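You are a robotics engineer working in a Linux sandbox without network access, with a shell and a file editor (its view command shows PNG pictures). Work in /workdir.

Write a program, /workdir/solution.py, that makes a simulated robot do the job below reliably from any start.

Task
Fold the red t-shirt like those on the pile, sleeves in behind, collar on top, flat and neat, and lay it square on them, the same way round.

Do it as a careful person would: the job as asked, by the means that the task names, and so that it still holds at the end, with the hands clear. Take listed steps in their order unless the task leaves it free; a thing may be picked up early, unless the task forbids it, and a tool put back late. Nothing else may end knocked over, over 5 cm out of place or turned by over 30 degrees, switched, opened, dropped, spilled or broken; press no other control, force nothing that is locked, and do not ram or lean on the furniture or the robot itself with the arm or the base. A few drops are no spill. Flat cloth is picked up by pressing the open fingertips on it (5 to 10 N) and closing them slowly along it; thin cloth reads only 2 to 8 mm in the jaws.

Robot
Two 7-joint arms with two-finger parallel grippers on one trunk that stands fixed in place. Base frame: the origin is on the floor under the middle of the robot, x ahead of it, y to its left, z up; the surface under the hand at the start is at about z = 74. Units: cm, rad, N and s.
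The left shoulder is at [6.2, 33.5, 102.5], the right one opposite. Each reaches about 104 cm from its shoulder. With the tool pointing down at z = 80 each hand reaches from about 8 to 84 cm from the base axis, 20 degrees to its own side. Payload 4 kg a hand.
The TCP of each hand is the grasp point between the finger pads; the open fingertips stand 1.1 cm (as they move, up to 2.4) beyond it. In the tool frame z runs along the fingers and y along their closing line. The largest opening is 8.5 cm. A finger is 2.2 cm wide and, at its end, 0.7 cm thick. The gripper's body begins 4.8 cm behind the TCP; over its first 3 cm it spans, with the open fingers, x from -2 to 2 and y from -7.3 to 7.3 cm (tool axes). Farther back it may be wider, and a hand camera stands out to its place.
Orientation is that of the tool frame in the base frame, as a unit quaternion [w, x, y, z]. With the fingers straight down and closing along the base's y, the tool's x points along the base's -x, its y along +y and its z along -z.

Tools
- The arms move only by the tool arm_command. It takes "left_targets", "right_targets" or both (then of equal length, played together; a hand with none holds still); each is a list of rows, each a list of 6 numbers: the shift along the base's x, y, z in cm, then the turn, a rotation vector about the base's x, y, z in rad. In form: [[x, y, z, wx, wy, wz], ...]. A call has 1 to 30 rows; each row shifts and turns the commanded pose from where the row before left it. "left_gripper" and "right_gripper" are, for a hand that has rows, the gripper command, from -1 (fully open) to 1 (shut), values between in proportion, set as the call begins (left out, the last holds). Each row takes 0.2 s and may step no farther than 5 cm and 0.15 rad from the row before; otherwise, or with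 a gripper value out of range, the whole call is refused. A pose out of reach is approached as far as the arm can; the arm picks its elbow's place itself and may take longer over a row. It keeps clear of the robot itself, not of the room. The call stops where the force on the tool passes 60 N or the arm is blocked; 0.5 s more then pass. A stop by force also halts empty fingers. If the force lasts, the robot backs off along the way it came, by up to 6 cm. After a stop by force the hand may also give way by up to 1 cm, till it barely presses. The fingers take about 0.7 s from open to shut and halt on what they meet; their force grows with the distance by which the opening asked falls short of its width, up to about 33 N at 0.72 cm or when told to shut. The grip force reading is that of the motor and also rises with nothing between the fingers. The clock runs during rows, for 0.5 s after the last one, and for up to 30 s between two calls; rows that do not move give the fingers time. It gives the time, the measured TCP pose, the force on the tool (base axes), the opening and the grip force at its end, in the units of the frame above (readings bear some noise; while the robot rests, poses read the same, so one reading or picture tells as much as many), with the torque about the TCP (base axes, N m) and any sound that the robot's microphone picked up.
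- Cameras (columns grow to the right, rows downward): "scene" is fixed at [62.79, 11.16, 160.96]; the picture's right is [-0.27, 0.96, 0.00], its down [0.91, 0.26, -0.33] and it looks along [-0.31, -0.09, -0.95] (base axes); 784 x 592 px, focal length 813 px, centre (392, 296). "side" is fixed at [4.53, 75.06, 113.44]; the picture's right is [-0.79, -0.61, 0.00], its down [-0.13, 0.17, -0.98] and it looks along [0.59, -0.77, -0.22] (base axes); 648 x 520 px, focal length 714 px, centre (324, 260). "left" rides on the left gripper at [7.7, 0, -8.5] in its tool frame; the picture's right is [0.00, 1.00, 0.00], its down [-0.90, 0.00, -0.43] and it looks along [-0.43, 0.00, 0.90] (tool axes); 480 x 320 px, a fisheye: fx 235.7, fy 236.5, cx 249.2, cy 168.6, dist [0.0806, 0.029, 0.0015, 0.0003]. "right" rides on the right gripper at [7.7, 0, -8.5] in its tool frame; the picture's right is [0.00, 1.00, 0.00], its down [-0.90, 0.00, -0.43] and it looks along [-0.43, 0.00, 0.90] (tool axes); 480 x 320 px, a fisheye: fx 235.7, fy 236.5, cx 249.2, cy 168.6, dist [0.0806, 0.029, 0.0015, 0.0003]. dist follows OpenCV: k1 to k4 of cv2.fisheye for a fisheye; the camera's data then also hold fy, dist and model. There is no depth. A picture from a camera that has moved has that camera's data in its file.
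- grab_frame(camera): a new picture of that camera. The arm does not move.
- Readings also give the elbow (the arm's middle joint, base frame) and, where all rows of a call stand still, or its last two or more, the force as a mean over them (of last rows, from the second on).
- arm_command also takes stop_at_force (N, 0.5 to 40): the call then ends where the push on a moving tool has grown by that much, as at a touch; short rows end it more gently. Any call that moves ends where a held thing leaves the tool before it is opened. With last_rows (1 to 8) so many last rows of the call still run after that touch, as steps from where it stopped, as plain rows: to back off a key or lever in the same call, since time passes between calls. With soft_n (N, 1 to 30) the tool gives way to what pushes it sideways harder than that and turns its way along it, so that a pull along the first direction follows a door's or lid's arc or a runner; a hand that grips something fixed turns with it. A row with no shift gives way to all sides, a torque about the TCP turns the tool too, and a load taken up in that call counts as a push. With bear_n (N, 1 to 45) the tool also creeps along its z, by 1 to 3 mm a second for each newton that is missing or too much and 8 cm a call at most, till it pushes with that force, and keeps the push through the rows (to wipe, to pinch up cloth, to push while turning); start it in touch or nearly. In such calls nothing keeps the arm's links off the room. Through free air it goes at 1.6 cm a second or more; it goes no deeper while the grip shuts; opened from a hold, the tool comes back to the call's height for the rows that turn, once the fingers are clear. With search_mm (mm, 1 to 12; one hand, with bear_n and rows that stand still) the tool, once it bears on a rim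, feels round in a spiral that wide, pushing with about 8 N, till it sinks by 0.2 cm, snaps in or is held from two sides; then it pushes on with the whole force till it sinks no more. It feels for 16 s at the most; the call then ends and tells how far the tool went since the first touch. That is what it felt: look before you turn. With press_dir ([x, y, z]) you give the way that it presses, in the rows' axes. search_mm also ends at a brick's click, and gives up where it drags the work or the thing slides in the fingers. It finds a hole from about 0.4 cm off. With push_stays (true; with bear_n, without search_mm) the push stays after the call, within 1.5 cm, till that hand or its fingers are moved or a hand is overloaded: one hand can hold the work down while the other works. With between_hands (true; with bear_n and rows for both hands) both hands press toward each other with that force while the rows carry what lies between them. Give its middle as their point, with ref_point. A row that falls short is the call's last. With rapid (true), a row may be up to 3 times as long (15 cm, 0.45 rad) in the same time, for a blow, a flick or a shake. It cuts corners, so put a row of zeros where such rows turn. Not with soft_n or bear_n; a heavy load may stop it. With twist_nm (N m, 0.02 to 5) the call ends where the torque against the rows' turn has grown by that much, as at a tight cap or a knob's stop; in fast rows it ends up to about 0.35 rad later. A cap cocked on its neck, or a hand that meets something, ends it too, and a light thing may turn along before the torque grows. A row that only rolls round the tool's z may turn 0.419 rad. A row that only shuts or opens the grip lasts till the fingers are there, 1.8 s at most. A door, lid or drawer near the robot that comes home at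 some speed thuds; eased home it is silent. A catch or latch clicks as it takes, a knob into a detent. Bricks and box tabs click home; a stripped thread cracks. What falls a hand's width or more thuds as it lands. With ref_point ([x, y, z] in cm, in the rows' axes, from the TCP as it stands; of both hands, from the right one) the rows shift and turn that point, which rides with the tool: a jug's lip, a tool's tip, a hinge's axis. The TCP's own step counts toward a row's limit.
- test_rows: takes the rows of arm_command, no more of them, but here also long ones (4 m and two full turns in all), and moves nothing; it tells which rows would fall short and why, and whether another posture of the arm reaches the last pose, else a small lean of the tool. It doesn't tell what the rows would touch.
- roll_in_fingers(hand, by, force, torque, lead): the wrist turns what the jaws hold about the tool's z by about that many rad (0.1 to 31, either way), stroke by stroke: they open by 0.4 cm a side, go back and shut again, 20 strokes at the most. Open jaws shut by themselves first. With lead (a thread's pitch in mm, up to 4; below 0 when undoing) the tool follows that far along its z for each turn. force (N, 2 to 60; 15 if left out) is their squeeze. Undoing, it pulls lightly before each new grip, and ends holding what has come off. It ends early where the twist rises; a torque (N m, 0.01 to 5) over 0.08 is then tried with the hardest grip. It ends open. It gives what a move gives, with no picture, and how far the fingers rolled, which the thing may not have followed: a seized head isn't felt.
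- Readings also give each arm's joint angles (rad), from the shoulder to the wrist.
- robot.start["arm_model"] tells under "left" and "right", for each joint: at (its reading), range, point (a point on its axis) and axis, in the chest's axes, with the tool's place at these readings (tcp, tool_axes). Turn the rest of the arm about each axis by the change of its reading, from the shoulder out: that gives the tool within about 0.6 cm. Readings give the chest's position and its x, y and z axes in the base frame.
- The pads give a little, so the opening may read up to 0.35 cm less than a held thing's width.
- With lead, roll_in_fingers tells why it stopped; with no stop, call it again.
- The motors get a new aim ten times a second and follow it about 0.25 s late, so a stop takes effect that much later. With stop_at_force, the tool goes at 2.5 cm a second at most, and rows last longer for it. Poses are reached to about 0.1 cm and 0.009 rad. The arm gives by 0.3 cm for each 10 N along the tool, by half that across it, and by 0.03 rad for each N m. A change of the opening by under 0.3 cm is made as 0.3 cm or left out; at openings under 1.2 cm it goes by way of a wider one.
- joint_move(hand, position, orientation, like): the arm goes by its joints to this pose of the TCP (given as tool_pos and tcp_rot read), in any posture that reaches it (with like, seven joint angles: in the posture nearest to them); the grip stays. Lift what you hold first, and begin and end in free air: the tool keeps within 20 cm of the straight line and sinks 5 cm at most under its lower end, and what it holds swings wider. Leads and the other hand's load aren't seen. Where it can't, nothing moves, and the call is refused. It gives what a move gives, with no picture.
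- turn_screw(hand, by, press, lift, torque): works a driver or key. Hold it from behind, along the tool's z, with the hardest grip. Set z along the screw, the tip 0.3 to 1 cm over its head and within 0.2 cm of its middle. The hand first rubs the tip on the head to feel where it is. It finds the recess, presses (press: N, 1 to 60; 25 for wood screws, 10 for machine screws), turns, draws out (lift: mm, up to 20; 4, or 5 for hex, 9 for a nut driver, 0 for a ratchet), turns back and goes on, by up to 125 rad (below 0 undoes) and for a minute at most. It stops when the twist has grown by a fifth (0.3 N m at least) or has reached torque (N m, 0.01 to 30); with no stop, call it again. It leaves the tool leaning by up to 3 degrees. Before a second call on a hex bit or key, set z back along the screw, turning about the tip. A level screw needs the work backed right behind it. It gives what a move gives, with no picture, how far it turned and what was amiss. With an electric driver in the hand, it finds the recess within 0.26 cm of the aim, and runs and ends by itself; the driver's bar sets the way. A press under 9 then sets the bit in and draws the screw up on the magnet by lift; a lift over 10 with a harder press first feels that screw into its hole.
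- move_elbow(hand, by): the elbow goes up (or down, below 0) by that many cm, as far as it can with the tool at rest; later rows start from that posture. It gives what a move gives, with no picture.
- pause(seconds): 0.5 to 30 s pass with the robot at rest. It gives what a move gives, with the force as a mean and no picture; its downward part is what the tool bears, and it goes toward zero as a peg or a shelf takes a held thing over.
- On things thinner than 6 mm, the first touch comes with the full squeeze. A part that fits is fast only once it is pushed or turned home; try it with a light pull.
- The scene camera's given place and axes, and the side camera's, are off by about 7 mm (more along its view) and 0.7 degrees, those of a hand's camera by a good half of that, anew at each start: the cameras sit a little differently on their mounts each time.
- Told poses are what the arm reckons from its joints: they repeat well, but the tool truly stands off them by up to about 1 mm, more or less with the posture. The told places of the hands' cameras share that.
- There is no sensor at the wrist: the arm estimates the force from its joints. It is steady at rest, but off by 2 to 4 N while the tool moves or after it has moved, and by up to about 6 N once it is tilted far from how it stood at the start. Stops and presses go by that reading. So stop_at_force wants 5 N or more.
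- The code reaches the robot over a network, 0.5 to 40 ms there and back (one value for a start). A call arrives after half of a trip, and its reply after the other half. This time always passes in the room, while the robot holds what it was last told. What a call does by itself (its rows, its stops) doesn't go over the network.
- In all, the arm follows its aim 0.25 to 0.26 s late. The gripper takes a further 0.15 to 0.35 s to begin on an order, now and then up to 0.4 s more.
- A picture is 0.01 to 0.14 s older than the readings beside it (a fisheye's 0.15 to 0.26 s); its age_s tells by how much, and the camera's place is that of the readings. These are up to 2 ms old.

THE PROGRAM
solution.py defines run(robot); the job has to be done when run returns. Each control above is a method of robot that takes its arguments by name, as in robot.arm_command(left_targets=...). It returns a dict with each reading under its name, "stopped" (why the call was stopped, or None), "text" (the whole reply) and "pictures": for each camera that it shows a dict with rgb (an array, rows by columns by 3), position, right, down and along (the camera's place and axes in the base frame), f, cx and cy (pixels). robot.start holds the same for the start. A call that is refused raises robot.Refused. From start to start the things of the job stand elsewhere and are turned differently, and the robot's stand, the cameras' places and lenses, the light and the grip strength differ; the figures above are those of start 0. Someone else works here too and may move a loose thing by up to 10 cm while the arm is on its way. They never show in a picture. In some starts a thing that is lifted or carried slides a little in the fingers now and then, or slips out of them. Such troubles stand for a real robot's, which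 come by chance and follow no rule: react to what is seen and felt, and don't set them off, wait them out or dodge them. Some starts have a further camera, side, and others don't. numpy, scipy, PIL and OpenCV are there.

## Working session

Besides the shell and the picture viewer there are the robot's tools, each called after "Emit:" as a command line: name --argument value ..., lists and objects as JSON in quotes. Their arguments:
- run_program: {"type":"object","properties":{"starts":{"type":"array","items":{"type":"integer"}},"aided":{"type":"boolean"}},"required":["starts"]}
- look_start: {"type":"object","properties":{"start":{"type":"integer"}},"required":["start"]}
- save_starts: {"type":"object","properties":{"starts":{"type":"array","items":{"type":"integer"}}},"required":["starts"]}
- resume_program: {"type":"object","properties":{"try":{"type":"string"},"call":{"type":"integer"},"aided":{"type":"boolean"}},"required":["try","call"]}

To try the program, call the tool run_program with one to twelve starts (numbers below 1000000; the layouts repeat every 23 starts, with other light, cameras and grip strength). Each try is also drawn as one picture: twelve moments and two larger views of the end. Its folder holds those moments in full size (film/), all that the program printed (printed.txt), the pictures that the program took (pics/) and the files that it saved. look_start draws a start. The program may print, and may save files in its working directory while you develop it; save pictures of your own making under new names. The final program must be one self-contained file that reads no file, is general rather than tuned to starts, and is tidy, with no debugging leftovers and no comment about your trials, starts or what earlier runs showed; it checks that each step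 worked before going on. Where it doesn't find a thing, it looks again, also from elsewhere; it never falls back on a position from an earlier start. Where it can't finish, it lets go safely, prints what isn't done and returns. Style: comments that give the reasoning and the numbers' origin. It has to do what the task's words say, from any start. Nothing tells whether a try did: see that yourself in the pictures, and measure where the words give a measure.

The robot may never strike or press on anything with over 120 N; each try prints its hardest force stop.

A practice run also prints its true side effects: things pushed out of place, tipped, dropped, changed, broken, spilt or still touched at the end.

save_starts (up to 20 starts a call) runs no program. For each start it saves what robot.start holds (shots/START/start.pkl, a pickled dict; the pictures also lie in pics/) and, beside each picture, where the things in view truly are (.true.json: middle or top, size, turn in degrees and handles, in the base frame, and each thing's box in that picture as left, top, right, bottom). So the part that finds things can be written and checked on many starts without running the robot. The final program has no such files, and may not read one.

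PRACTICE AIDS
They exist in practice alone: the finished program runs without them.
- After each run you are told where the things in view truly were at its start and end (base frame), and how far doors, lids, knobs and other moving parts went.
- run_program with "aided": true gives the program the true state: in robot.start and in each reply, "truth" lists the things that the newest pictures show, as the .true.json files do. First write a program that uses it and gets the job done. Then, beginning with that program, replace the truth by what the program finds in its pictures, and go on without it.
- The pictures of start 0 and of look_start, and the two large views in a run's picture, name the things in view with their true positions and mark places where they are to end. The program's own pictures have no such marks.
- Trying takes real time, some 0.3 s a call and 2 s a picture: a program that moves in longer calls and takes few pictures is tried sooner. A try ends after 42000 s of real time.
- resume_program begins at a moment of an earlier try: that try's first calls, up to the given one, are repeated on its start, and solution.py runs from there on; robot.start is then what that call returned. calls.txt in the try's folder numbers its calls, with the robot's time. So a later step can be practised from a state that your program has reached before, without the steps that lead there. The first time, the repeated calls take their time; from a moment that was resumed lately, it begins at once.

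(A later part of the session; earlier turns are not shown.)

```bash
cd /workdir; cat w/c_job.py
```

```text
# ---------------------------------------------------------------- the job

NEAR_END, FAR_END = (-6, 21), (-8, -17)     # of the drawn-out shirt, from the place where it is spread
PINCH_OPENING = 3.2     # gathers a ridge 1.5 cm high, which is enough to carry the shirt
CREASE = 1.8            # the cloth that goes into the half fold's bend, on the collar's side of it
FARTHEST = 100.5        # from its shoulder a hand reaches this far over the pile


class Job:
    def __init__(self, robot):
        self.arms = Arms(robot)
        self.table_z = TABLE_Z
        self.table = self.pile = self.pile_top = self.pile_tint = self.planner = None
        self.shirt = None       # its outline, as last seen
        self.place = None       # where it lies or is to be laid
        self.taken = []         # the sides that it has been taken by, in their order
        self.packet = None      # its box, once it is folded in half

    @property
    def folded(self):
        return self.taken[1:]

    # ------------------------------------------------------------ looking

    def parked(self, hand):
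        return in_air(hand, SHOULDER[hand][:2] + (43, 12 * SIDE[hand]), self.table_z + 22, 0)

    def eye(self, hand, xy, height, target, heading):
        """The pose at xy, or as near as the arm easily gets, whose camera shows the target."""
        pose = np.r_[xy, self.table_z + height, heading, 0, 0]
        for _ in range(80):
            ray = np.r_[target, self.table_z] - pose[:3] - tool_axes(pose) @ CAMERA
            # The middle of what the fingers leave free lies 0.12 rad behind their own direction.
            pose[4:] = unit(angle(ray)) * np.arctan2(length(ray[:2]), -ray[2]) + 0.12 * unit(heading)
            if cramp(hand, pose[:3], pose[4:]) > 0:
                pose[0] += 0.5
            elif stretch(hand, pose[:3], pose[4:]) > 70:
                pose[:2] -= 0.5 * unit(bearing(hand, pose))
        return pose

    def pictures(self, poses, hands=HANDS):
        """Goes to the poses and takes pictures; the last row lets the arms come to rest."""
        self.arms.move({hand: [pose, pose] for hand, pose in poses.items()})
        return [self.arms.picture(hand) for hand in hands]

    def from_above(self, target, height, aheads, turns=(0,)):
        """Pictures by the nearer hand, centred so far ahead of the target, at headings so far from its arm's."""
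        self.rise()
        hand, shots = nearer_hand(target), []
        for heading in bearing(hand, target) + np.array(turns):
            for ahead in aheads:
                centre = target + ahead * unit(heading)
                eye = self.eye(hand, centre - (CAMERA[0] + 0.3 * ahead) * unit(heading), height, centre, heading)
                shots += self.pictures({hand: eye, OTHER[hand]: self.parked(OTHER[hand])}, [hand])
        return shots

    def rise(self):
        """Lifts the empty hands clear of everything on the table."""
        aims = self.arms.aim
        low = [hand for hand in HANDS if aims[hand][2] < self.table_z + 12]
        try:
            self.arms.move({h: [in_air(h, aims[h][:2], self.table_z + 14, aims[h][3], aims[h][4:])] for h in low})
        except Mishap:
            self.park(HANDS)
        self.arms.untangle()
        self.arms.raise_elbows()

    def park(self, hands):
        """Takes the hands back one at a time, and twice over: one arm may be in the other's way."""
        for hand in 2 * hands:
            with suppress(Mishap):
                self.arms.move({hand: [self.parked(hand)]})

    def survey(self):
        """Looks over all that is in reach, more widely if need be. Returns the pile's rough place."""
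        self.rise()
        shots, spots = [], {hand: np.array([38.0, 20 * SIDE[hand]]) for hand in HANDS}
        for spread in (0.0, 0.7, -0.5):
            for far in (-8, 22, 62):
                shots += self.pictures({h: self.eye(h, xy, 38, xy + far * unit(spread * SIDE[h]), spread * SIDE[h])
                                        for h, xy in spots.items()})
            view = TopView(shots, (55, 0), 100, self.table_z, 0.5)
            shirt = view.red()
            if shirt is not None:
                self.table, pile = find_table_and_pile(view, shirt)
                if pile is not None:
                    self.shirt = shirt
                    return pile.middle
        raise Mishap("no red shirt or no pile in sight")

    def bare(self, points, pile):
        """How far the points lie from all that is not bare table."""
        return np.min([-self.table.distance(points), -self.shirt.depth(points), length(points - pile) - 16], 0)

    def feel_height(self, xy, start):
        """Touches what lies at xy, coming down from height start, and returns its height."""
        hand = nearer_hand(xy)
        low = on_cloth(hand, xy, self.table_z, bearing(hand, xy), 0)
        require(low is not None, "the pile is out of reach")
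        over = in_air(hand, low[:2], start + 4, low[3])
        low[4:] = over[4:]
        self.arms.move({hand: [over, raised(over, -4)], OTHER[hand]: [self.parked(OTHER[hand])] * 2}, opening=0)
        for _ in range(5):
            try:
                self.arms.move({hand: [raised(low, -2)]}, stop_at_force=7)
                break
            except Mishap:
                # The force reading is noisy. After a true touch the hand can't go 4 mm deeper.
                touch = self.arms.aim[hand]
                self.arms.move({hand: [raised(touch, -0.4)]})
                if self.arms.measured(hand, touch[3])[2] > touch[2] - 0.2:
                    self.arms.move({hand: [raised(touch, 3), in_air(hand, touch[:2], self.table_z + 18, touch[3])]},
                                   opening=PINCH_OPENING)
                    return touch[2] - 1.1 * np.sin(length(touch[4:]))
        raise Mishap("felt nothing where the pictures show a surface")

    def calibrate(self, pile):
        """Finds how the hand cameras sit on their mounts, from pictures at three headings."""
        shots = []
        for heading, x in ((1.4, 54), (0, 46), (0, 68), (-1.4, 54)):
            shots += self.pictures({h: self.eye(h, (50, 20 * side), 32, (x, 14 * side), heading * side)
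                                    for h, side in SIDE.items()})
        xy = lattice(np.arange(28, 90, 0.25), np.arange(-55, 55, 0.25))
        points = np.dstack([xy, np.full(xy.shape[:2], self.table_z)])
        for hand, error in mount_errors(shots, points, self.bare(xy, pile) > 4, 0.25).items():
            self.arms.mount[hand] += error

    def like_pile(self, rgb):
        return np.clip(1.5 - length(chroma(rgb) - self.pile_tint) / 0.28, 0, 1)

    def look_at_pile(self, near):
        """Finds the pile's top shirt. Pictures from opposite sides cancel what error the camera still has."""
        for height in (29, 40):
            # The shirt's outline lies about 1 cm under its top.
            view = TopView(self.from_above(near, height, (-4, 4), (1.4, -1.4)), near, 30, self.pile_top - 1)
            if self.pile is None:
                middle = length(view.xy - near) < 4
                self.pile_tint = np.median(np.vstack([chroma(rgb)[middle & (w > 0)] for rgb, w in view.layers]), 0)
            shape = view.shape(view.merged(self.like_pile) > 0.5, thinnest=0.6)
            if shape is not None and shape.whole():
                # While a sleeve hides a part of the pile, the earlier measure is the better one.
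                if self.pile is None or shape.area > 0.9 * self.pile.area:
                    self.pile = Folded(shape)
                    self.planner = Planner(self.table, self.pile)
                return
            near = near if shape is None else shape.middle
        raise Mishap("the pile is not in full view")

    def look_at_shirt(self, near, level=0.4, spread=11):
        """Looks till the shirt's whole outline, `level` over the table, is seen. From 38 cm up,
        a picture spans 42 cm; `spread` is how far the pictures lie to either side of the middle."""
        for _ in range(3):
            shots = self.from_above(near, 38, sorted({-spread, spread}))
            shirt = TopView(shots, near, 42, self.table_z + level).red()
            if shirt is not None and shirt.whole():
                self.shirt = shirt
                return shirt
            if shirt is None:
                self.survey()
            near, spread = (shirt or self.shirt).middle, spread + 5
        raise Mishap("the shirt is not in full view")

    def get_bearings(self):
        near = self.survey()
        spots = lattice(np.arange(30, 70, 2), np.arange(-50, 50, 2)).reshape(-1, 2)
        reach = np.min([length(spots - SHOULDER[hand][:2]) for hand in HANDS], 0)
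        spot = spots[np.argmax(np.minimum(self.bare(spots, near), 12) - np.abs(reach - 50) / 10)]
        self.table_z = self.feel_height(spot, self.table_z + 4)
        self.pile_top = self.feel_height(near, self.table_z + 12)
        require(self.pile_top > self.table_z + 1, "the pile is not where it was seen")
        self.calibrate(near)
        self.look_at_pile(near)

    # ------------------------------------------------------------ handling cloth

    def check_unmoved(self, hand, point):
        """A last look from close by: the cloth round the point must lie as the shirt was seen."""
        view = TopView([self.arms.picture(hand)], point, 6, self.shirt.view.z)
        seen = (view.weight > 0) & (length(view.xy - point) < 5.5)
        depth = self.shirt.depth(view.xy)
        wrong = np.where(view.merged(redness) > 0.5, depth < -1.5, depth > 1.5)
        if wrong[seen].sum() > 0.15 * seen.sum():
            raise Missed("the shirt has been moved")

    def pinch(self, grips, opening=PINCH_OPENING, roll=0.0, apart=0.0, scoop=0.0, level=0.0, later=None):
        """Pinches the cloth at {hand: (point, direction of the closing line)}, `level` over the table.

        At an edge that direction points inward, and `roll` brings the outer finger down to the
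        table while the inner one stands on the cloth. With scoop = 1 only the outer one travels.
        `apart` leans the hands away from each other, and `later` is {hand: the turn that follows}.
        """
        poses, shifts, middle = {}, {}, np.mean([xy for xy, _ in grips.values()], 0)
        for hand, (xy, inward) in grips.items():
            lean = roll * unit(inward) + apart * unit(angle(middle - xy))
            heading = facing_out(hand, xy, inward + np.pi / 2, later[hand] if later else 0)
            poses[hand] = on_cloth(hand, xy, self.table_z + level, heading, opening, lean)
            shifts[hand] = opening / 2 * np.r_[scoop * unit(inward), -0.5 * np.sin(roll), 0, 0, 0]
            require(poses[hand] is not None, "the cloth is out of reach")
            require(level > 1 or self.pile.distance(xy) > 2.5, "the cloth lies too near the pile")
        self.arms.move({h: [in_air(h, pose[:2], pose[2] + 10, pose[3], pose[4:])] for h, pose in poses.items()},
                       opening=opening)
        self.arms.raise_elbows()
        for hand, (xy, _) in grips.items():
            self.check_unmoved(hand, xy)
        # At table height the tips press 5 to 10 N through the cloth; each mm deeper adds 3 N.
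        for deeper in (0.0, 0.2, 0.4):
            self.arms.move({h: [raised(pose, up) for up in (2.5, 0.6, -deeper)] for h, pose in poses.items()})
            shares = (0.4, 0.8, 1, 1, 1) if scoop else (0,)
            self.arms.move({h: [self.arms.aim[h] + share * shifts[h] for share in shares] for h in poses}, opening=0)
            weak = [h for h in poses if self.arms.holds(h) and self.arms.reading[h + "_gripper_force"] < 13]
            if RESHUT and weak:
                LOG("   weak", [(self.arms.opening(h), self.arms.reading[h + "_gripper_force"]) for h in weak])
                self.arms.move({h: [raised(self.arms.aim[h], up) for up in (0.1, 0.2, 0.3, 0.3)] for h in weak}, opening=0)
                LOG("   reshut", [(self.arms.opening(h), self.arms.reading[h + "_gripper_force"]) for h in weak])
            poses = {h: pose for h, pose in poses.items() if not self.arms.holds_firmly(h)}
            if not poses:
                return
            self.arms.move({h: [raised(pose, 2.5)] for h, pose in poses.items()}, opening=opening + 0.8)
        raise Missed("the fingers got no cloth")

    def tip_grip(self, tip, by=2.0):
        """A pinch whose ridge points at a tip of the shirt."""
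        point, inward = self.shirt.inside_of(tip, by)
        return point, inward + np.pi / 2

    def edge_grip(self, start, outward, inset=0.5):
        """A pinch of the edge that a ray from start meets: of the fingers' 3.2 cm, 1.1 lie beside it."""
        return self.shirt.edge(start, unit(outward)) - inset * unit(outward), outward + np.pi

    def lead(self, paths):
        """Moves hands that hold cloth. A leaning hand ends higher: its lower finger must not scrape."""
        self.arms.move({h: path[:-1] + [raised(path[-1], 1.2 * np.sin(length(path[-1][4:])))] for h, path in paths.items()})
        for hand in paths:
            require(self.arms.holds(hand), "the %s hand lost the cloth" % hand)

    def course(self, stations, leans=None):
        """The paths of both hands through stations (frame, span, height over the table). They
        stand side by side in each frame and turn with it, so the cloth is not twisted.
        `leans` is {hand: its lean, in the frame's axes}."""
        aims, paths = self.arms.aim, {hand: [] for hand in HANDS}
        start = here = np.r_[self.between(), length(aims[LEFT][:2] - aims[RIGHT][:2]), aims[LEFT][2], aims[RIGHT][2]]
        for frame, span, height in stations:
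            there = np.r_[frame[:2], here[2] + wrap(frame[2] - here[2]), span, [self.table_z + height] * 2]
            change = there - here
            far = np.hypot(length(change[:2]) + abs(change[2]) * span / 2, np.abs(change[4:]).max())
            for state in np.linspace(here, there, int(far / 4.3) + 2)[1:]:
                for hand, z in zip(HANDS, state[4:]):
                    outward = SIDE[hand] * unit(state[2] + np.pi / 2)
                    lean = placed((0, 0, state[2]), leans[hand] if leans else (0, 0))
                    paths[hand].append(in_air(hand, state[:2] + state[3] / 2 * outward, z, aims[hand][3] + state[2] - start[2], lean))
            here = there
        return paths

    def between(self):
        """The frame midway between the hands, with the left hand to its left."""
        left, right = (self.arms.aim[hand][:2] for hand in HANDS)
        return np.r_[(left + right) / 2, angle(left - right) - np.pi / 2]

    def span(self):
        return length(self.arms.aim[LEFT][:3] - self.arms.aim[RIGHT][:3])

    def toward(self, frame, share):
        """A frame part of the way from between the hands to another one."""
        here = self.between()
        return here + share * np.r_[frame[:2] - here[:2], wrap(frame[2] - here[2])]

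    def let_go(self, hands=HANDS):
        aims = self.arms.aim
< truncated lines 271-440 >
... misfit < 0.75 and wide > SHIRT_WIDTH - 3 and long > SHIRT_LENGTH - 2

    def lay_flat(self):
        """Lays the shirt flat on its face, from whatever state. Hung by any two far corners it shows
        where its sleeves are; hung by those it frees its hem; hung by the hem it falls flat."""
        self.taken, doubt_hem = [], False
        for _ in range(9):
            place, share = match_shirt(self.shirt)
            hem, sleeves = (self.corners_at(place, corner) for corner in (HEM_CORNER, SLEEVE_TIP))
            # With the hands swapped the shirt is flipped, and the edge in hand stays turned over: not so the hem.
            sleeves = sleeves if strain_at(sleeves) < 30 else swapped(sleeves)
            free = all(length(seen_from(place, hem[hand]) - HEM_CORNER * (1, side)) < 4.2 for hand, side in SIDE.items())
            # Heaps and ropes match a third of the outline at best, and cover under 600 cm^2 of the shirt's 1430.
            known = share > 0.34 and self.shirt.area > 600
            if known and free and not doubt_hem and strain_at(hem) < 40:
                self.look_at_pile(self.pile.place[:2])
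                self.lay_by_hem(hem)
                if self.lies_flat():
                    if self.neckline() < 5.2:
                        return
                    self.turn_over()
                doubt_hem = True
                continue
            if known and length(sleeves[LEFT] - sleeves[RIGHT]) > 22 and strain_at(sleeves) < 60:
                self.lay_again(sleeves, -1)
            else:
                self.take_ends(self.outermost_tip())
                self.lay_by_corners(1)
            doubt_hem = False
        raise Mishap("the shirt does not lie flat")

    def check_shirt(self):
        """Finds the shirt's place. It must lie straight, and what is folded in must have stayed so."""
        require(self.locate() < 0.8, "the shirt lies askew")
        beyond = self.shirt.sides(self.place, range(-16, 20, 3)) - self.pile.wide / 2
        for side, edge in zip((1, -1), beyond.T):
            require(side not in self.folded or -2.2 < edge.min() and edge.max() < 3.2, "a side fold is not straight")

    # ------------------------------------------------------------ folding

    def drag(self, way, far):
        """Slides the shirt along the table by what the hands hold."""
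        paths = {}
        for hand, pose in self.arms.aim.items():
            # A hand that ends at the pile goes over it. Lifting takes up cloth, about a quarter of the height.
            over = self.pile_top - self.table_z + 0.5 if self.pile.distance(pose[:2] + far * unit(way)) < 5 else 0
            paths[hand] = [in_air(hand, pose[:2] + share * (far - over / 4) * unit(way), pose[2] + 1.5 + over, pose[3], pose[4:])
                           for share in (0, 0.5, 1)]
        self.lead(paths)
        self.place = self.place + np.r_[far * unit(way), 0]

    def fold_over(self, ends, arcs, fullness):
        """Swings each hand to its end pose over an arc that stands so high over the table.
        The lower `fullness` is, the more steeply the arc rises and falls."""
        paths = {hand: [] for hand in ends}
        for hand, end in ends.items():
            start = self.arms.aim[hand]
            for turn in np.linspace(0, np.pi, 7)[1:]:
                pose = start + (end - start) * (1 - np.cos(turn)) / 2
                z = max(pose[2], self.table_z + 1.2 + arcs[hand] * abs(np.sin(turn)) ** fullness)
                paths[hand].append(in_air(hand, pose[:2], z, pose[3], pose[4:]))
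        self.lead(paths)

    def take_side(self):
        """Takes a cuff and a hem corner and draws the shirt that way, which unrolls the other sleeve.
        From the second time on, the side in hand is then folded in."""
        side, draw, at_cuff = cheapest(self.planner.side_costs(self.place[None], self.taken))
        place, outward = self.place, self.place[2] + side * np.pi / 2
        corner = self.shirt.outline[np.argmax(seen_from(place, self.shirt.outline) @ (1, side))]
        grips = {at_cuff: self.edge_grip(placed(place, (CUFF_AT, side * 13)), outward - side * CUFF_SLANT),
                 OTHER[at_cuff]: self.edge_grip(corner - 2.2 * (unit(place[2]) + unit(outward)), outward)}
        # In a fold the slanting cuff comes to lie in its mirror image, and its hand has to turn with it.
        turns = {at_cuff: 2 * side * CUFF_SLANT if self.taken else 0, OTHER[at_cuff]: 0}
        self.pinch(grips, roll=0.08, level=-0.05, later={hand: turn / 2 for hand, turn in turns.items()})
        if draw:
            self.drag(outward, draw)
        if self.taken:
            # What the inner finger stood on goes to its mirror image.
            held = {hand: seen_from(place, xy + PINCH_OPENING / 2 * unit(inward)) for hand, (xy, inward) in grips.items()}
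            self.fold_side(side, held, turns)
        elif UNTUCK:
            # A sleeve's end that is tucked under falls out as it is lifted, and trails out as it is set down.
            pose, inward = self.arms.aim[at_cuff], unit(grips[at_cuff][1])
            self.lead({at_cuff: [in_air(at_cuff, pose[:2] + by * inward, pose[2] + up, pose[3], pose[4:])
                                 for by, up in ((1, 4.5), (2, 2), (5.5, -0.3))]})
        self.wipe_off({hand: inward + (turns[hand] if self.taken else np.pi) for hand, (_, inward) in grips.items()},
                      3.5 if self.taken else 2.5)
        self.taken.append(side)

    def fold_side(self, side, held, turns):
        """Lays the points (u, v) in hand over onto the shirt's back, leaving it as wide as the pile."""
        line, ends, arcs = self.pile.wide / 2 - 0.2, {}, {}       # it spreads a little later on
        for hand, (u, v) in held.items():
            # The fold's bend uses up a little cloth. The second sleeve comes to lie on the first one.
            slack, height = (1.4, 1.4) if u > 0 else (0.5, 2.0 if self.folded else 1.3)
            target = placed(self.place, (u, side * (2 * line + slack) - v))
            ends[hand] = in_air(hand, target, self.table_z + height, self.arms.aim[hand][3] + turns[hand])
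            arcs[hand] = 0.5 + 0.6 * (abs(v) - line)      # well inside the cloth's own arc, so that nothing pulls
        self.fold_over(ends, arcs, 0.8)

    def hem_offsets(self, us, sides):
        """How far to the left of its place the scene camera shows the shirt, at each u where it
        shows both `sides`. Returns rows (u, offset)."""
        shot = self.arms.robot.grab_frame(camera="scene")["pictures"]["scene"]
        shirt = TopView([shot], self.place[:2], 30, self.shirt.view.z).red()
        more = -sides if shirt is None else shirt.sides(self.place, us) - sides
        return np.c_[us, more @ (0.5, -0.5)][np.abs(more.sum(1)) < 1]

    def pull_nearer(self, far):
        """Draws the shirt toward the robot by its shoulders. If one hand has gathered more cloth
        than the other, the shirt swings about them, and its hem goes up to 3 cm aside."""
        us = np.arange(0, 19, 2)
        sides = self.shirt.sides(self.place, us)
        # What the scene camera shows before the shirt has moved is that camera's own error.
        before = self.hem_offsets(us, sides)
        self.drag(self.place[2] + np.pi, far)
        after = self.hem_offsets(us, sides)[-4:]
        if len(after):
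            error = np.median(before[:, 1]) if len(before) else 0
            swing = np.median((after[:, 1] - error) / (after[:, 0] + 19))
            self.place = ahead_of(ahead_of(self.place, -19) + (0, 0, swing), 19)

    def fold_in_half(self):
        """Lays the shoulders on the hem, leaving the shirt as long as the pile."""
        place, crease, ends = self.place, self.pile.long + CREASE - HALF, {}
        opening = 3.8       # wider than for one layer: the shoulders are four
        pull = cheapest(self.planner.half_costs(place[None]))
        shoulders, upper, lower = self.shirt.sides(place, (-16, -12, 16))
        grips = {hand: self.edge_grip(placed(place, (-16, SIDE[hand] * (wide - 1.6))), place[2] + np.pi, 0.7)
                 for hand, wide in zip(HANDS, shoulders)}
        # Where the halves will be taken, their side edges have to lie on each other.
        aside = np.clip((lower - upper) @ (0.5, -0.5), -1, 1)
        # The hands are only 15 cm apart: they lean away from each other, and turn their cameras outward if they can.
        self.pinch(grips, opening, roll=0.05, apart=0.2, level=-0.2, later={hand: -1.6 * side for hand, side in SIDE.items()})
        if pull:
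            self.pull_nearer(pull)
        turn = self.place[2]
        for hand, (xy, _) in grips.items():
            pose, apart = self.arms.aim[hand], -0.2 * SIDE[hand] * unit(turn + np.pi / 2)
            # What the inner finger stood on goes to its mirror image.
            travel = 2 * (crease - seen_from(self.place, xy - pull * unit(place[2]))[0]) - opening / 2
            end = in_air(hand, placed(np.r_[pose[:2], turn], (travel, aside)), self.table_z + 2.4, pose[3] + 2 * (turn - place[2]), apart)
            # Under a hand that leans forward the cloth has to bend back, which takes up 1.5 cm per rad.
            ends[hand] = in_air(hand, end[:2] - 1.5 * (end[4:] @ unit(turn)) * unit(turn), end[2], end[3], apart)
        # A low, flat arc rolls the upper half over without dragging the lower one along.
        self.fold_over(ends, dict.fromkeys(HANDS, 6.8), 0.5)
        self.wipe_off(dict.fromkeys(HANDS, turn))
        self.place = ahead_of(self.place, crease + self.pile.long / 2 + 1)

    def check_folded(self, turn):
        """Finds the folded shirt's box. It must be square, and of the pile's size."""
        self.packet = Folded(self.shirt, turn)
        require(self.packet.misfit < 0.5, "the folded shirt is not square")
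        # The pile's rounded edges make its box read 1 cm small.
        off = np.array([self.packet.long - self.pile.long, self.packet.wide - self.pile.wide]) - 1
        require(np.abs(off).max() < 2.3, "the folded shirt is not of the pile's size")

    def check_packet(self):
        """Looks at the pile, which may have been moved, and at the folded shirt, which is widest 1.5 cm up."""
        self.look_at_pile(self.pile.place[:2])
        self.look_at_shirt(self.place[:2], 1.5, spread=0)
        self.check_folded(self.place[2])

    def lay_on_pile(self):
        """Takes both halves by their side edges, just behind the hem, and lays them on the pile fold first."""
        place, long, top, target, grips = self.packet.place, self.packet.long, self.pile_top - self.table_z, self.pile.place, {}
        # The lower half is what the upper one and the fold's bend (1.3 cm) leave of the shirt.
        hang = SHIRT_LENGTH - self.pile.long - CREASE - 1.3 - 2.8
        for hand, side in SIDE.items():
            # A hand that has the pile at the end of its reach takes hold nearer to the fold.
            us = np.arange(hang - long / 2, -1, -0.25)
            arms = placed(target, [(u, side * (self.packet.wide / 2 - 1.5)) for u in us]) - SHOULDER[hand][:2]
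            best = np.argmin(np.maximum(length(arms), FARTHEST + 0.5))
            target = target - np.r_[np.clip(length(arms[best]) - FARTHEST, 0, 1.2) * unit(angle(arms[best])), 0]
            grips[hand] = self.edge_grip(placed(place, (us[best], 0)), place[2] + side * np.pi / 2, 1.3)
        # The outer finger stands on the table 0.7 cm beside the edge and scoops all layers up.
        scooping = dict(opening=4.0, roll=PACKET_ROLL, scoop=0.4, level=-0.35, later=dict.fromkeys(HANDS, 0.7 * wrap(target[2] - place[2])))
        self.pinch(grips, **scooping)
        # Both halves read 0.43 cm or more in the jaws. A hand that has only one takes hold again, farther in.
        thin = {hand: (xy + 1.1 * unit(inward), inward) for hand, (xy, inward) in grips.items() if self.arms.opening(hand) < 0.41}
        if thin:
            self.let_go(thin)
            self.pinch(thin, **scooping)
        held, span = self.between(), self.span() + 0.8
        leans = {hand: seen_from(held * (0, 0, 1), self.arms.aim[hand][4:] + 0.2 * unit(place[2])) for hand in HANDS}

        def carry(to, *stations):
            """Through stations (how far short of the place `to`, height)."""
            frames = [np.r_[placed(to, seen_from(place, held[:2]) - (back, 0)), to[2] + held[2] - place[2]] for back, _ in stations]
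            self.lead(self.course([(frame, span, z) for frame, (_, z) in zip(frames, stations)], leans))

        carry(place, (0.3, 3), (0.25 * hang, 0.7 * hang), (0.5 * hang, top + hang + 2))
        carry(target, (0.75 * hang, top + hang + 2))
        # The fold touches down first and is dragged into place. The last stretch is straight
        # down, with the collar's end tipped up, or that end would be rolled under.
        carry(target, (0.72 * hang, top + hang - 1), (0.35 * hang, top + 0.6 * hang), (3, top + 7), (0.2, top + 4.5), (0.1, top + 1.4))
        self.wipe_off({hand: target[2] + side * np.pi / 2 for hand, side in SIDE.items()})

    def check_result(self):
        """The shirt must cover the pile, with each of its edges near the pile's."""
        pile = self.pile
        view = TopView(self.from_above(pile.place[:2], 34, (-4, 4), (1.4, -1.4)), pile.place[:2], 30, self.pile_top + 1.5)
        shirt = view.red()
        require(shirt is not None and shirt.whole(), "the shirt is not on the pile")
        self.shirt = shirt
        self.check_folded(pile.place[2])
        own = seen_from(pile.place, shirt.outline)
        beyond = np.array([-own.min(0), own.max(0)]) - (pile.long / 2 + 0.5, pile.wide / 2 + 0.5)
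        require(np.abs(beyond).max() < 2.2, "the shirt does not lie square on the pile")
        require(view.shape(view.merged(self.like_pile) > 0.5, thinnest=1.5) is None, "the pile is not covered")

    def persist(self, check, step):
        """Looks, and does a step; again if the fingers did not find the cloth."""
        for _ in range(3):
            check()
            try:
                return step()
            except Missed:
                self.put_down()
        raise Mishap("the fingers keep missing the cloth")

    def attempt(self):
        if self.pile is None:
            self.get_bearings()
        self.fetch_back()
        self.lay_flat()
        for step in [self.take_side] * len(DRAWS) + [self.fold_in_half]:
            self.persist(self.check_shirt, step)
        self.persist(self.check_packet, self.lay_on_pile)
        self.check_result()


ATTEMPTS = 6


def run(robot):
    job = Job(robot)
    for _ in range(ATTEMPTS):
        try:
            job.attempt()
            print("Done: the red shirt lies folded on the pile.")
            break
        except (Mishap, ValueError, IndexError) as mishap:      # the last two: an outline that made no sense
            print("Not done yet:", mishap)
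        finally:
            job.put_down()
    else:
        print("Giving up: the red shirt does not lie folded neatly on the pile.")
```

```bash
cd /workdir; sed -n 268,445p w/c_job.py
```

```text
    def let_go(self, hands=HANDS):
        aims = self.arms.aim
        self.arms.move({h: [in_air(h, aims[h][:2], aims[h][2] + up, aims[h][3], aims[h][4:]) for up in (0, 3, 12)]
                        for h in hands}, opening=PINCH_OPENING + 0.5)

    def wipe_off(self, ways, far=2.5):
        """Opens the fingers and slides them on along {hand: direction} before they lift, so that
        the rear finger strokes down the edge that the pinch has turned up."""
        aims = self.arms.aim
        self.arms.move({h: [aims[h]] for h in ways}, opening=3.0)
        # If the arms meet on the way up, nothing is lost: the next look shows how the cloth lies.
        with suppress(Mishap):
            self.arms.move({h: [in_air(h, aims[h][:2] + on * far * unit(way), aims[h][2] + up, aims[h][3], aims[h][4:])
                                for on, up in ((0.45, 0), (1, 0.4), (1.1, 4), (0.8, 11))] for h, way in ways.items()})

    def put_down(self):
        """Whatever went wrong: lays what hangs from the hands on the free table, and lets go."""
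        aims = self.arms.aim
        laden = [hand for hand in HANDS if self.arms.holds(hand) and aims[hand][2] > self.table_z + 8]
        empty = [hand for hand in HANDS if hand not in laden]
        with suppress(Mishap):
            self.let_go(empty)
        self.park(empty)
        if laden:
            shift = self.place[:2] - np.mean([aims[hand][:2] for hand in laden], 0)
            with suppress(Mishap):
                self.arms.move({h: [in_air(h, aims[h][:2] + shift, z, aims[h][3]) for z in (aims[h][2], self.table_z + 6)]
                                for h in laden})
            with suppress(Mishap):
                self.let_go(laden)

    # ------------------------------------------------------------ opening the heap

    def outermost_tip(self):
        """The corner that sticks out most; of about equal ones the nearest to the pile, so that the
        shirt is drawn away from it."""
        corners = self.shirt.corners()
        out = length(corners - self.shirt.middle) - 100 * (self.pile.distance(corners) < 3)
        corners = corners[out > out.max() - 1.5]
        return corners[np.argmin(self.pile.distance(corners))]

    def draw_out(self, point, closing, level=0.0):
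        """Lifts the shirt by one point and draws it out along the table, to the left. Returns the hand."""
        # The left hand pinches surely as far as 92 cm from its shoulder, if the right one is not in the way.
        left = length(point - SHOULDER[LEFT][:2]) < 92 and length(point - self.parked(RIGHT)[:2]) > 20
        hand, idle = (LEFT, RIGHT) if left else (RIGHT, LEFT)
        waiting = posture(idle, self.parked(idle)[None, :2], 22)
        # Hanging by a corner the shirt is up to 47 cm long.
        swing = [((-6, -22), 47), ((-6, 14), 10)]
        self.place = self.planner.best_place(
            [(-19, -20), (18, -23), (19, 23), (-16, 20)],
            lambda p: side_by_side(p, 16, 20) + side_by_side(p, -7, 17) + side_by_side(p, -19, 20, 36)
            + strain({LEFT: posture(LEFT, placed(p, (15, 21))), RIGHT: posture(RIGHT, placed(p, (-14, -10)))})
            + sum(strain({hand: posture(hand, placed(p, at), z), idle: waiting}) for at, z in swing + [(NEAR_END, 2)]))
        self.arms.move({idle: [self.parked(idle)]})
        self.pinch({hand: (point, closing)}, level=level)
        stops = [(point, 22 + 3 * level)] + [(placed(self.place, at), z) for at, z in swing]
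        headings = np.linspace(self.arms.aim[hand][3], self.place[2], 3)
        path = [in_air(hand, xy, self.table_z + z, heading) for (xy, z), heading in zip(stops, headings)]
        self.lead({hand: [raised(self.arms.aim[hand], 3)] + path})
        return hand

    def leave_drawn(self, hand):
        """Lays down the end that the shirt was drawn out by, and looks."""
        self.lead({hand: [in_air(hand, placed(self.place, NEAR_END), self.table_z + 1.5, self.place[2])]})
        self.let_go([hand])
        self.look_at_shirt(placed(self.place, (-7, 2)))

    def farthest_from(self, at):
        """The drawn-out shirt's tip that lies farthest from a point (u, v)."""
        return self.shirt.outline[np.argmax(length(self.shirt.outline - placed(self.place, at)))]

    def fetch_back(self):
        """Looks at the shirt, and draws it off the pile if a failed attempt has left it there."""
        shirt = self.look_at_shirt(self.shirt.middle)
        xy = shirt.view.xy.reshape(-1, 2)
        overlap = np.minimum(shirt.depth(xy), -self.pile.distance(xy))
        if overlap.max() > 4:
            point = xy[np.argmax(overlap)]
            closing = bearing(nearer_hand(point), point) + np.pi / 2
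            self.leave_drawn(self.draw_out(point, closing, self.pile_top - self.table_z + 0.3))
            self.look_at_pile(self.pile.place[:2])

    def take_ends(self, tip):
        """Draws the shirt out by a tip. The left hand then holds that, and the right one the far end."""
        hand, grips = self.draw_out(*self.tip_grip(tip, 2.2)), {}
        if hand == LEFT:
            held, end = placed(self.place, [NEAR_END, FAR_END])
            out = bearing(RIGHT, end)
            shots = self.pictures({LEFT: in_air(LEFT, held, self.table_z + 10, self.place[2]),
                                   RIGHT: self.eye(RIGHT, end - 7 * unit(out), 24, end, out)}, [RIGHT])
            shirt = TopView(shots, end, 26, self.table_z + 0.4).red()
            require(shirt is not None, "the shirt's far end is not in sight")
            self.shirt = shirt
        else:
            self.leave_drawn(RIGHT)
            grips[LEFT] = self.tip_grip(self.farthest_from(FAR_END))
        self.pinch({**grips, RIGHT: self.tip_grip(self.farthest_from(NEAR_END))})

    def lay_by_corners(self, way):
        """Lifts the shirt by the two corners in hand and lays it down away from the robot (way 1)
        or toward it (-1). Whatever trails is dragged smooth."""
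        span = min(self.span() + 0.5, 41)
        top, low, end = (ahead_of(self.place, way * u) for u in (-19, 11, 16))
        self.lead(self.course([(self.toward(top, 0.3), span - 2, 18), (top, span, 36), (low, span, 6), (end, span, 1.5)]))
        self.let_go()
        self.look_at_shirt(self.place[:2])

    def lay_again(self, tips, way, turn=None):
        """Takes the shirt by {hand: corner} and lays it down anew, if possible with the hands at a given turn."""
        self.place = self.planner.best_place(
            [(-16 * way, -16), (18 * way, -24), (18 * way, 24), (-16 * way, 19)],
            lambda p: side_by_side(p, 16 * way, 20) + side_by_side(p, -12 * way, 14) + side_by_side(p, -19 * way, 20, 36)
            + (0 if turn is None else 5 * np.abs(p[:, 2] - turn)))
        self.pinch({hand: self.tip_grip(point) for hand, point in tips.items()})
        self.lay_by_corners(way)

    # ------------------------------------------------------------ laying flat

    def corners_at(self, place, corner):
        """For each hand the seen corner nearest to a corner of the flat shirt on that hand's side."""
        return {hand: self.shirt.corner_near(placed(place, 1.15 * corner * (1, side))) for hand, side in SIDE.items()}

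    def lay_by_hem(self, corners):
        """Hangs the shirt by its hem and lays it away from the robot. Its collar is dragged the
        last 8 cm, which pulls it smooth."""
        self.place = self.planner.best_place(
            mirrored([(HALF + 2, 15.5), (-15, 15.5), (-HALF - 2, 7)]),
            lambda p: side_by_side(p, 20, 13.5, 1) + side_by_side(p, -28, 13.5, 44) + least(self.planner.side_costs(p, []))
            + self.planner.crowding(p, mirrored([(-10, 21), (-HALF - 7, 8)]), 9))
        along = angle(corners[LEFT] - corners[RIGHT])
        self.pinch({hand: (self.shirt.inside_of(corner, 2.4)[0], along) for hand, corner in corners.items()},
                   later=dict.fromkeys(HANDS, 0.6 * wrap(self.place[2] + np.pi / 2 - along)))
        span = self.span() + np.clip((27 - self.span()) / 2, 0, 1)
        top, low, end = (ahead_of(self.place, u) for u in (-28, 16.5, 20))
        self.lead(self.course([(self.toward(top, 0.02), span - 0.5, 3), (self.toward(top, 0.5), span - 0.5, 30),
                               (top, span, 44), (low, span, 3.5), (end, span, 1.2)]))
        self.let_go()

    def locate(self):
        """Finds the shirt's place from its hem, its neck and its sides. Returns the mean misfit."""
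        shirt, parts = self.look_at_shirt(self.place[:2], 0.7 if self.folded else 0.4), []
        for side in (1, -1):
            wide = self.pile.wide / 2 + 0.2 if side in self.folded else SHIRT_WIDTH / 2
            own = [[(HALF, 0), (HALF, wide - 1)], [(1.2 - HALF, 6.4), (-HALF, 5.3), (1.1 - HALF, 0)]]
            if side not in self.folded:
                own += [[(HALF, wide), (-2, wide)], [(3.7 - HALF, 12), (1.2 - HALF, 6.4)]]
            elif len(self.folded) == 2:
                own += [[(HALF, wide), (3 - HALF, wide)]]
            parts += [along_line(np.array(part) * (1, side), 1.0) for part in own]
        self.place, misfit = shirt.fit(np.vstack(parts), np.r_[shirt.middle, self.place[2]], 6, 0.25)
        return misfit

    def neckline(self):
        """How clearly a close look shows the front's deep neckline: 6 or more on the front, 4.5 at most on the back."""
        neck = placed(self.place, (3 - HALF, 0))
        view = TopView(self.from_above(neck, 12, (0,)), neck, 13, self.table_z + 0.4, 0.1)
        return find_neck(view, ahead_of(self.place, -HALF) + (0, 0, np.pi))[1]

    def turn_over(self):
        """Takes the shirt by a hem corner and a sleeve, and turns it over like a page."""
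        hem, sleeves = (self.corners_at(self.place, corner) for corner in (HEM_CORNER, SLEEVE_TIP))
        tips = min(({hand: hem[side], OTHER[hand]: sleeves[side]} for hand, side in product(HANDS, HANDS)), key=strain_at)
        hands = np.r_[tips[LEFT], wrap(angle(tips[LEFT] - tips[RIGHT]) - np.pi / 2)]
        self.lay_again(tips, np.sign(seen_from(hands, self.place[:2])[0]), hands[2])

    def lies_flat(self):
        """A pleat or a turned-over edge takes up at least 3 cm of the shirt's width or length."""
        misfit = self.locate()
        wide = self.shirt.sides(self.place, (18, 12, 6, 0)).sum(1).min()
        long = np.ptp(seen_from(self.place, self.shirt.outline)[:, 0])
        return misfit < 0.75 and wide > SHIRT_WIDTH - 3 and long > SHIRT_LENGTH - 2

    def lay_flat(self):
        """Lays the shirt flat on its face, from whatever state. Hung by any two far corners it shows
        where its sleeves are; hung by those it frees its hem; hung by the hem it falls flat."""
        self.taken, doubt_hem = [], False
```

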